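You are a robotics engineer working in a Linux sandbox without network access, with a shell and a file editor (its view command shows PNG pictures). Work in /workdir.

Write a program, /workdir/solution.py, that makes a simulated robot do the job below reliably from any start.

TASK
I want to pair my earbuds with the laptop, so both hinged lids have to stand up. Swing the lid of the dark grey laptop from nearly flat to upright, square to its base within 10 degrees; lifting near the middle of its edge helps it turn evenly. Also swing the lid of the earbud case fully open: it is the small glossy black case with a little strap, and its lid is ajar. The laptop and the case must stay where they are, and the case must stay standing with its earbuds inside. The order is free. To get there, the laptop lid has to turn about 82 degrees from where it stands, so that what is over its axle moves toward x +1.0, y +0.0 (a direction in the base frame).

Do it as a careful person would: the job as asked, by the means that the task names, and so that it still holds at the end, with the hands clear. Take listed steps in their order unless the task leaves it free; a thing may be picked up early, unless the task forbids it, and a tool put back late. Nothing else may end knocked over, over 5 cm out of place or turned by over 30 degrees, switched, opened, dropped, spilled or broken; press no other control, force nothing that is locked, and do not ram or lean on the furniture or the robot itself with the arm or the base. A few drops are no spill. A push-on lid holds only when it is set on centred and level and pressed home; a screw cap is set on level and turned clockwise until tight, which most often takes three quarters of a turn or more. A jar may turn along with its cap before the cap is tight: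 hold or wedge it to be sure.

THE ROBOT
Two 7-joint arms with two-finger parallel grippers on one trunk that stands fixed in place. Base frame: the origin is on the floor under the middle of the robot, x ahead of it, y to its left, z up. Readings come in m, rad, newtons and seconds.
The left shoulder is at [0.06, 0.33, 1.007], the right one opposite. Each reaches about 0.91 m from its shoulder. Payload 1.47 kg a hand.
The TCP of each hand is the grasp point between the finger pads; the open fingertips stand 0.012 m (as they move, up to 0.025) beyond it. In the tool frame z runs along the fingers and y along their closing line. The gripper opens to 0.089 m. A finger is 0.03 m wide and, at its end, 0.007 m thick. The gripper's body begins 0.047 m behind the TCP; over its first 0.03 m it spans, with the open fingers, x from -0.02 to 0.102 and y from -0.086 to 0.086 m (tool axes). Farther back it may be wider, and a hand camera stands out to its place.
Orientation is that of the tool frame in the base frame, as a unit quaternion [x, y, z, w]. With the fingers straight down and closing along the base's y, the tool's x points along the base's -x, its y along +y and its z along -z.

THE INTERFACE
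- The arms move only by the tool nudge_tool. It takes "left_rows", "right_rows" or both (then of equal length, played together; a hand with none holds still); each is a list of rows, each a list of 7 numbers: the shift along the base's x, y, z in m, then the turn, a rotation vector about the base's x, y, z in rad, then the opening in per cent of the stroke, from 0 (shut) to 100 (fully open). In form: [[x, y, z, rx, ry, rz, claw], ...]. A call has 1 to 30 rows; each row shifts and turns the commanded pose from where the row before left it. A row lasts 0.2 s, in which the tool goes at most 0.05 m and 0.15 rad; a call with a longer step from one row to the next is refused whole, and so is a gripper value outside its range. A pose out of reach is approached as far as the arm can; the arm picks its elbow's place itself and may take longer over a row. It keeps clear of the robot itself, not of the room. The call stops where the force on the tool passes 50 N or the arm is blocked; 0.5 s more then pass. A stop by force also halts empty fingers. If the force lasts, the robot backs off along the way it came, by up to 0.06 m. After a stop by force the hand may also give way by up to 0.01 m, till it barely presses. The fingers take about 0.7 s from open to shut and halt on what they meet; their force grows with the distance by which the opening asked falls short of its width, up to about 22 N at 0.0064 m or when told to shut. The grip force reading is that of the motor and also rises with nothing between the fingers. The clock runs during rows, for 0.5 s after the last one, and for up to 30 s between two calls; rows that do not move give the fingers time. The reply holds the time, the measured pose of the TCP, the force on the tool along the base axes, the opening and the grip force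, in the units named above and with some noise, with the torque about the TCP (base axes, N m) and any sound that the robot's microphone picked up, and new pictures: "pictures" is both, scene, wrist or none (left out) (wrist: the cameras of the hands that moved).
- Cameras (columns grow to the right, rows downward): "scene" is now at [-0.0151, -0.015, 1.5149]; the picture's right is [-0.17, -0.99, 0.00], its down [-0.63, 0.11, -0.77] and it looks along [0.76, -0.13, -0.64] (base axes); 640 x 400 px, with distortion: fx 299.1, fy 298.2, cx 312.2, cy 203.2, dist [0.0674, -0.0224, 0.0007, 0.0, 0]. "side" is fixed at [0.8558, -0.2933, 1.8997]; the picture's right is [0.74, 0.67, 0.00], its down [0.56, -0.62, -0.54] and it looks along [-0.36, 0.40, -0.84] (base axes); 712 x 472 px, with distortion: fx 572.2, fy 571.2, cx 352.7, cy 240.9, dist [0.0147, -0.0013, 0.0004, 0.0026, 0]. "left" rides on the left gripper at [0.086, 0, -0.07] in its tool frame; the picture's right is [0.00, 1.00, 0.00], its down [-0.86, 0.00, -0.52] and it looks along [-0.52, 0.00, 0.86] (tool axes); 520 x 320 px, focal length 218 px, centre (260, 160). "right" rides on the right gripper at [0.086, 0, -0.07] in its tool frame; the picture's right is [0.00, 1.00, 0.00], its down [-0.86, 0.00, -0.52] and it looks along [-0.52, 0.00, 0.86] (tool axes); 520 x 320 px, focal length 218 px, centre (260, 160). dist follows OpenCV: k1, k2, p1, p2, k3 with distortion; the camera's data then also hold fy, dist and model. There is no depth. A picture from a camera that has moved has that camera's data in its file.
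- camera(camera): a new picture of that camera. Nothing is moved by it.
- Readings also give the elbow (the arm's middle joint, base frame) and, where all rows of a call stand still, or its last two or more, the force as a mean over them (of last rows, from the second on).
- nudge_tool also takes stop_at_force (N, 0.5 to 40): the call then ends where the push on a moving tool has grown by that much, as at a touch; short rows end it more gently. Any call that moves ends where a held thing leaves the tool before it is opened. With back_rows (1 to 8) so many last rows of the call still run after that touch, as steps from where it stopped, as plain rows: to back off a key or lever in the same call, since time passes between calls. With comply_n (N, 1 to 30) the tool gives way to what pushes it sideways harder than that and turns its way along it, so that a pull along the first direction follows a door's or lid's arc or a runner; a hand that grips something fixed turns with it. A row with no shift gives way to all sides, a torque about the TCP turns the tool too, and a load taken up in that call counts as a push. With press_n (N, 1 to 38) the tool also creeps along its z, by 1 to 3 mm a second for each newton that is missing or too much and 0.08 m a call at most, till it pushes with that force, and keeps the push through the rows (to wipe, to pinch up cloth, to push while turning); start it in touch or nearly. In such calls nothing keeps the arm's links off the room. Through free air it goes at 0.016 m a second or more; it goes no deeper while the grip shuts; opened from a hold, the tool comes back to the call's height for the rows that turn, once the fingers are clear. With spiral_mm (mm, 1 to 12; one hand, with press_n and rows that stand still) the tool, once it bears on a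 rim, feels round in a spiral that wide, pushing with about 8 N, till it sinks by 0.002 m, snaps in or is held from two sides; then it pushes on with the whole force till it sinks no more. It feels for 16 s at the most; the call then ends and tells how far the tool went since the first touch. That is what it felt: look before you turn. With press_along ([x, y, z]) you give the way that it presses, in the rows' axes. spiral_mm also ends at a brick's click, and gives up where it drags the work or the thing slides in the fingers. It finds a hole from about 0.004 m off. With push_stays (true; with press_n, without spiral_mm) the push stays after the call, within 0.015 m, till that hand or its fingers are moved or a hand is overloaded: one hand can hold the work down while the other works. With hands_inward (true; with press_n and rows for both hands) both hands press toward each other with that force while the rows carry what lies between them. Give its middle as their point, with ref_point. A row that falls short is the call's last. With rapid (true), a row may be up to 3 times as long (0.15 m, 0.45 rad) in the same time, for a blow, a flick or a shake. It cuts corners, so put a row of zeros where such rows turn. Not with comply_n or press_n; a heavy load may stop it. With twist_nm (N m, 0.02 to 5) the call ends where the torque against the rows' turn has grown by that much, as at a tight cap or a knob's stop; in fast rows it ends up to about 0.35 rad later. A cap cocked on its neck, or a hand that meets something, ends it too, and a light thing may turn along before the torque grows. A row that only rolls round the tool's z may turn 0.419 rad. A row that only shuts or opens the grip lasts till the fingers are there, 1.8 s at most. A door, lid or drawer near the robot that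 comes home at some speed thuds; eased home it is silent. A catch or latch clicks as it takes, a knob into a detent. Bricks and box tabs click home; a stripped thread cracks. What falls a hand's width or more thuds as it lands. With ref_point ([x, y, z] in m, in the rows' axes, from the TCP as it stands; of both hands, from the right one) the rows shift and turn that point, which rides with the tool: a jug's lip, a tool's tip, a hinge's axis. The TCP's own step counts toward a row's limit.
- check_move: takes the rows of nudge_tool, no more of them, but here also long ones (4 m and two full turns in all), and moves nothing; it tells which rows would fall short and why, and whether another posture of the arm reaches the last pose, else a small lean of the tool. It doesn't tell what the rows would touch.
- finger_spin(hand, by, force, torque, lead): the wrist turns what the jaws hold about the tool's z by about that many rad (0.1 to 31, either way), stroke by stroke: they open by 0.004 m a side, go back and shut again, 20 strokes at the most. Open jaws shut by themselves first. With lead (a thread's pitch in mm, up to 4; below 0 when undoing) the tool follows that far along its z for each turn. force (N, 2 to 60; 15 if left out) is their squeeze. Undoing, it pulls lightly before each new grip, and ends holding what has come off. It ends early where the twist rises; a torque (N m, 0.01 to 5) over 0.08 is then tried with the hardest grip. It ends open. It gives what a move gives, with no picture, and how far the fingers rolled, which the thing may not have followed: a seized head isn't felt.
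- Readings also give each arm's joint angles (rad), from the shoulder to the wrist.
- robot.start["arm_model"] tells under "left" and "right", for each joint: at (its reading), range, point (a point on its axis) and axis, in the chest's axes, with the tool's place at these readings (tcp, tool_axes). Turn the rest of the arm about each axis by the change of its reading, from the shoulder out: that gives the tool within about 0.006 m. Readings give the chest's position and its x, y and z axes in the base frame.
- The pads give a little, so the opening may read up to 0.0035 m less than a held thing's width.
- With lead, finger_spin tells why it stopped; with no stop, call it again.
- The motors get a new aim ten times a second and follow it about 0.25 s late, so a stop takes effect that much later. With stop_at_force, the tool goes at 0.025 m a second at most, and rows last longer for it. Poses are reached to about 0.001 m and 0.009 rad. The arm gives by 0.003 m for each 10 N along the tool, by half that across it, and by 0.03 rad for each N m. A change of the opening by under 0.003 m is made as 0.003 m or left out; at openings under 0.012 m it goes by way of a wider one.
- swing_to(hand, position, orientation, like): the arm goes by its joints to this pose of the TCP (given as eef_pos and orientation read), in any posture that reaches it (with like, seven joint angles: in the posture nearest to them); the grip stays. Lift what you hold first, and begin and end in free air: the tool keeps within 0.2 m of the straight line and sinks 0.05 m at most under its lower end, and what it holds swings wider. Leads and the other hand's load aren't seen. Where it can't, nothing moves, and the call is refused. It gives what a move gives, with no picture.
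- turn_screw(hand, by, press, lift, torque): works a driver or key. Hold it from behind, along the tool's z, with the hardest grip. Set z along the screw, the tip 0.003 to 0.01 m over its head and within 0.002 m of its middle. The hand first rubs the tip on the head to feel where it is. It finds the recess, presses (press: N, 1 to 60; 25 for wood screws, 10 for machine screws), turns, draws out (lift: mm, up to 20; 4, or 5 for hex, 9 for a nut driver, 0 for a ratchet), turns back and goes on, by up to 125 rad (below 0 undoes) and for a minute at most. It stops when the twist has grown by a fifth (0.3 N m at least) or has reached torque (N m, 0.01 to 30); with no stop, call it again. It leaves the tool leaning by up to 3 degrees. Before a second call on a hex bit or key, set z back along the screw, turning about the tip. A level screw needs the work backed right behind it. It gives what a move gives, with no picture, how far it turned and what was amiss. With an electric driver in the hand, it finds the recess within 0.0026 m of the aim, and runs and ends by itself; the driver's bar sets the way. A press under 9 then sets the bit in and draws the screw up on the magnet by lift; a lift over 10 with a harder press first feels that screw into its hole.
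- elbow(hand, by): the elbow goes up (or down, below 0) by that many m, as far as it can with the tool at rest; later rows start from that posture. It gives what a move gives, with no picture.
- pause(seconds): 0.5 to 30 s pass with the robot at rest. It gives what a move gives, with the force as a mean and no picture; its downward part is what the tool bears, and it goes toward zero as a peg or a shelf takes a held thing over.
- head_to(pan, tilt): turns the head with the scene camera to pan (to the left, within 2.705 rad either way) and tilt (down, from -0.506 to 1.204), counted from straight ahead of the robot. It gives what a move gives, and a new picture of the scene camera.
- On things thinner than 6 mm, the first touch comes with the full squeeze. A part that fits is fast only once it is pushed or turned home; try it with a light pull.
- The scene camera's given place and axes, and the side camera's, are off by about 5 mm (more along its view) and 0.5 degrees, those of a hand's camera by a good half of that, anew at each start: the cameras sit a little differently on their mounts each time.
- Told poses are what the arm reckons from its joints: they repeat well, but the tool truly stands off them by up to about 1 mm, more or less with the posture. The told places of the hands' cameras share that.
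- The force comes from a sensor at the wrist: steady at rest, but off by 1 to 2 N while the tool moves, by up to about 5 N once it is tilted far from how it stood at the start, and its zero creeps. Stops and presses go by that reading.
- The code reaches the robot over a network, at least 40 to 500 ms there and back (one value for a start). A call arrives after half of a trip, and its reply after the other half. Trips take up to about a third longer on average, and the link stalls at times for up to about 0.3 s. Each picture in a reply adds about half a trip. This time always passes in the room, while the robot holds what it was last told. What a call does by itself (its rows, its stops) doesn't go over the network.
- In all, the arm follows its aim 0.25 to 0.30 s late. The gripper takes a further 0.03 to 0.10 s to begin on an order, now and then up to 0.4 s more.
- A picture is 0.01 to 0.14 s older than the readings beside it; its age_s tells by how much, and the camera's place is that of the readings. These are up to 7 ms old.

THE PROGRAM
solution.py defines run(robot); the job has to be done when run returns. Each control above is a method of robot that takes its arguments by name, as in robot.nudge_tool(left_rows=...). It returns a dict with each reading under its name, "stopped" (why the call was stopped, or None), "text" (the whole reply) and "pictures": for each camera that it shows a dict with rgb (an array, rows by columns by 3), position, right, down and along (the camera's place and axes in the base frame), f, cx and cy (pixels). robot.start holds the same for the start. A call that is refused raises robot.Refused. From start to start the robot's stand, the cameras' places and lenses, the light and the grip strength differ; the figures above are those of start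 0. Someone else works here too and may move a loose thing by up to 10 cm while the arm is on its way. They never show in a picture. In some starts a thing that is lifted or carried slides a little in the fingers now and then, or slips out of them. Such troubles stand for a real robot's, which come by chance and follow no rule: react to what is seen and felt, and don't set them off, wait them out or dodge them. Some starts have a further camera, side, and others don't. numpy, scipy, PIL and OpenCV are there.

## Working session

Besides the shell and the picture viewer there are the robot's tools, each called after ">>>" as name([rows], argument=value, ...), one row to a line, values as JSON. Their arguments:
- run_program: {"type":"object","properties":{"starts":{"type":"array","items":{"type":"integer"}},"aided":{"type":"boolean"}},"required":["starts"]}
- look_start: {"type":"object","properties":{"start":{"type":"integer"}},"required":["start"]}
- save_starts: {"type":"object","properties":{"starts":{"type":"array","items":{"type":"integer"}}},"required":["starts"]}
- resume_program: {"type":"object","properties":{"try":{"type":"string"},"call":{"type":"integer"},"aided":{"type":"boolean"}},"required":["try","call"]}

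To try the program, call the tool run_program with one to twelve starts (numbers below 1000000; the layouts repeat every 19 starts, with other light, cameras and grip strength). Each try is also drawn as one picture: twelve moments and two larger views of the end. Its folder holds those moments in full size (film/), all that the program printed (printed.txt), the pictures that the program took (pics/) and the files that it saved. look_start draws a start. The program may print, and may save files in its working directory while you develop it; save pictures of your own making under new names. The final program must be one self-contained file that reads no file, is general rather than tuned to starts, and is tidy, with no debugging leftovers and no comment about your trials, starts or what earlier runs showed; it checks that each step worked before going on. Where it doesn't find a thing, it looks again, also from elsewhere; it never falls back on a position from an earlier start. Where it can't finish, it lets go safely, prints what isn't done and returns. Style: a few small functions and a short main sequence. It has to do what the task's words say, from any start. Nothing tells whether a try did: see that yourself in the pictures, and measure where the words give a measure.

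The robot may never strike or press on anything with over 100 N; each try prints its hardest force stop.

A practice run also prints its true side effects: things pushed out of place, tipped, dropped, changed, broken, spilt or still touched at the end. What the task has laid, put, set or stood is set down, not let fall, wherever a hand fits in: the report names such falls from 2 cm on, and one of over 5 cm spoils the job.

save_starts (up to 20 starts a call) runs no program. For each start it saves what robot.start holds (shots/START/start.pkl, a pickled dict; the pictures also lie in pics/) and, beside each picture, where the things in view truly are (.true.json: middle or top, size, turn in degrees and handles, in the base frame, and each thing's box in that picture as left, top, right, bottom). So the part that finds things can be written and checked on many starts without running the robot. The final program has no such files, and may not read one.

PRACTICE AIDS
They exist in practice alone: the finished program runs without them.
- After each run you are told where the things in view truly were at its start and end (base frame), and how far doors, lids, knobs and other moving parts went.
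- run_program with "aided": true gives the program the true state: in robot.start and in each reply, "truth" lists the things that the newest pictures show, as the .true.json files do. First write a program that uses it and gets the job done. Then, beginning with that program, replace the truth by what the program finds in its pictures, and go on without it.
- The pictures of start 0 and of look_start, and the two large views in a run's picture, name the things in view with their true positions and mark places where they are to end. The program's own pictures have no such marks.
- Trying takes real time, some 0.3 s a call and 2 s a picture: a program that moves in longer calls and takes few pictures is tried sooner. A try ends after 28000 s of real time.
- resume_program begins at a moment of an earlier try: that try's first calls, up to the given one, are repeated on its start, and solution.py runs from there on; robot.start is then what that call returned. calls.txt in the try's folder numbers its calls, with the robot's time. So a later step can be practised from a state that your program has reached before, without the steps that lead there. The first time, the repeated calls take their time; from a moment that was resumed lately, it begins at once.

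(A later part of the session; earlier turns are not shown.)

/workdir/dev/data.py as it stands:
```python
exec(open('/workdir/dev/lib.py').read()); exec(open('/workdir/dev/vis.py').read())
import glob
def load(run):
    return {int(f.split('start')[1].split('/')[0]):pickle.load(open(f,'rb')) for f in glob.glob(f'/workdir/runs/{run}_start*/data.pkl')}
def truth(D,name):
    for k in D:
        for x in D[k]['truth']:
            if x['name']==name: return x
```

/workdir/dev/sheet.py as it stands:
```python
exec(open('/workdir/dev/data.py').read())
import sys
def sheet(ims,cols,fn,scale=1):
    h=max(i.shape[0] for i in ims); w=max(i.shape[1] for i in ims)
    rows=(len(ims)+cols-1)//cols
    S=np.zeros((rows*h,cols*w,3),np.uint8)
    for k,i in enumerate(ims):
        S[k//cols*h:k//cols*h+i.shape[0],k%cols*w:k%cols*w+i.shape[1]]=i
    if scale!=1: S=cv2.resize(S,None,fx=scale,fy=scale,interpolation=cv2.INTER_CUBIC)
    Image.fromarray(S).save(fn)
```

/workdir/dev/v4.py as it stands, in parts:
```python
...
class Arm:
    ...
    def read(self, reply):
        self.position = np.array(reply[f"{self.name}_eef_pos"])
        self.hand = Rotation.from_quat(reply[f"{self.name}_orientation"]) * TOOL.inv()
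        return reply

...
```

View /workdir/dev/h1.png

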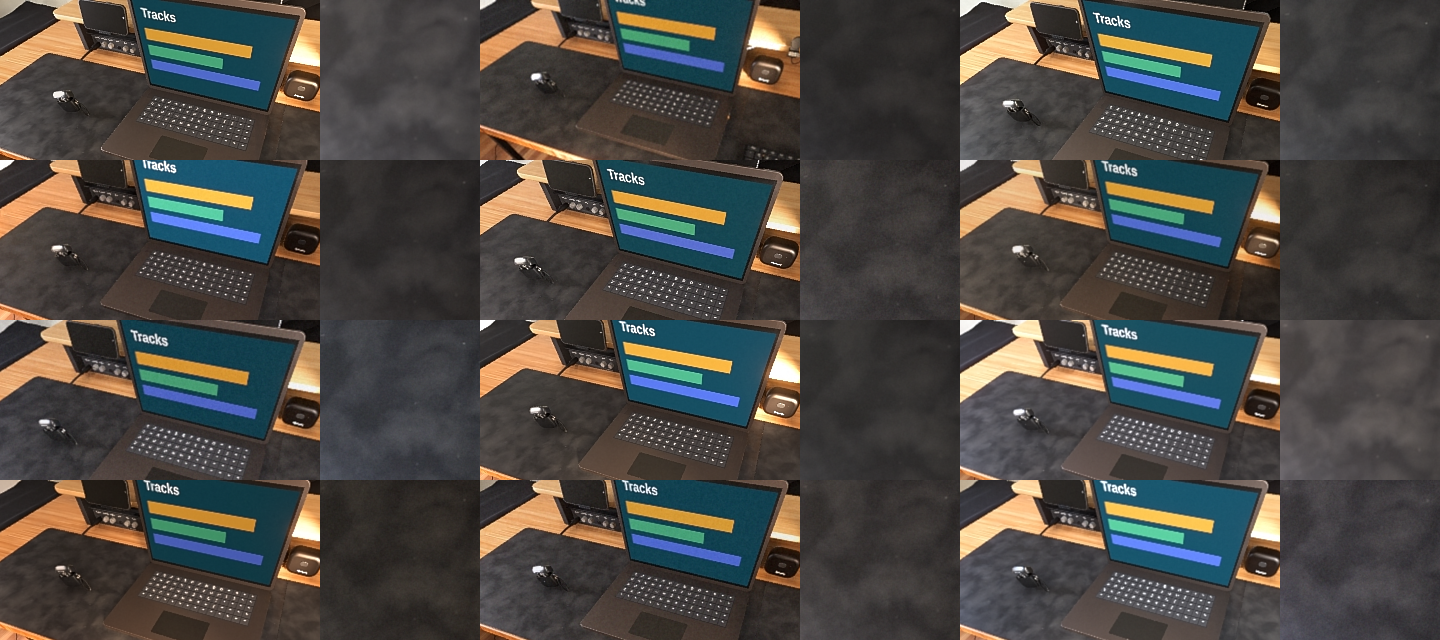

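```bash
cd /workdir && cat > dev/h1.py <<'EOF'
exec(open('/workdir/dev/sheet.py').read())
import glob
ims=[]
for d in sorted(glob.glob('runs/019_start*')):
    f=sorted(x for x in glob.glob(d+'/pics/*.png') if '/000_' not in x)
    ims.append(np.array(Image.open(f[-1]).convert('RGB'))[0:110,275:395])
sheet(ims,6,'dev/h1.png',2)
EOF
python dev/h1.py
```

```text
(no output)
```

View /workdir/dev/h1.png

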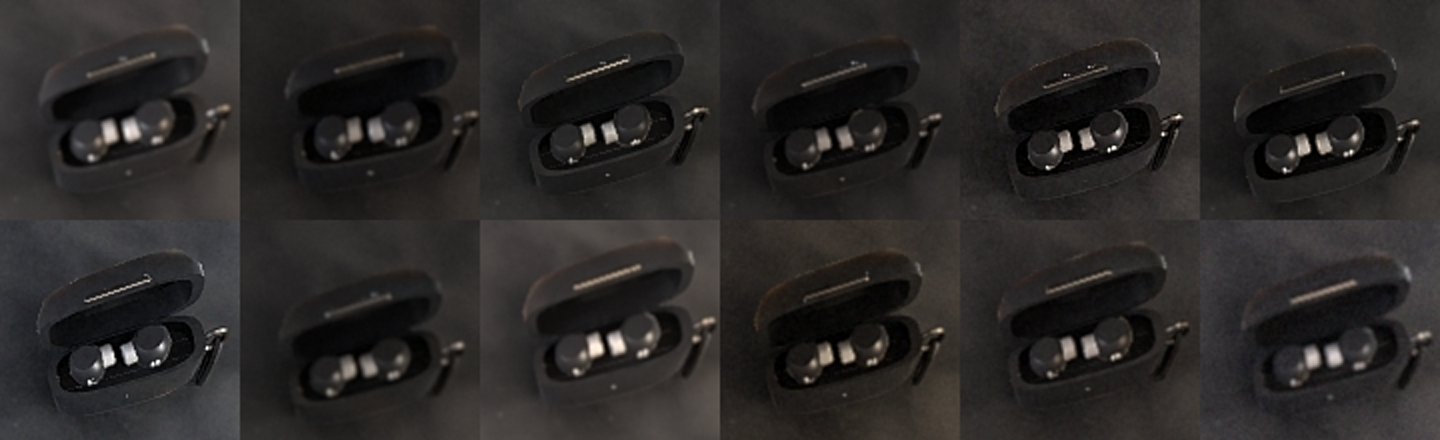

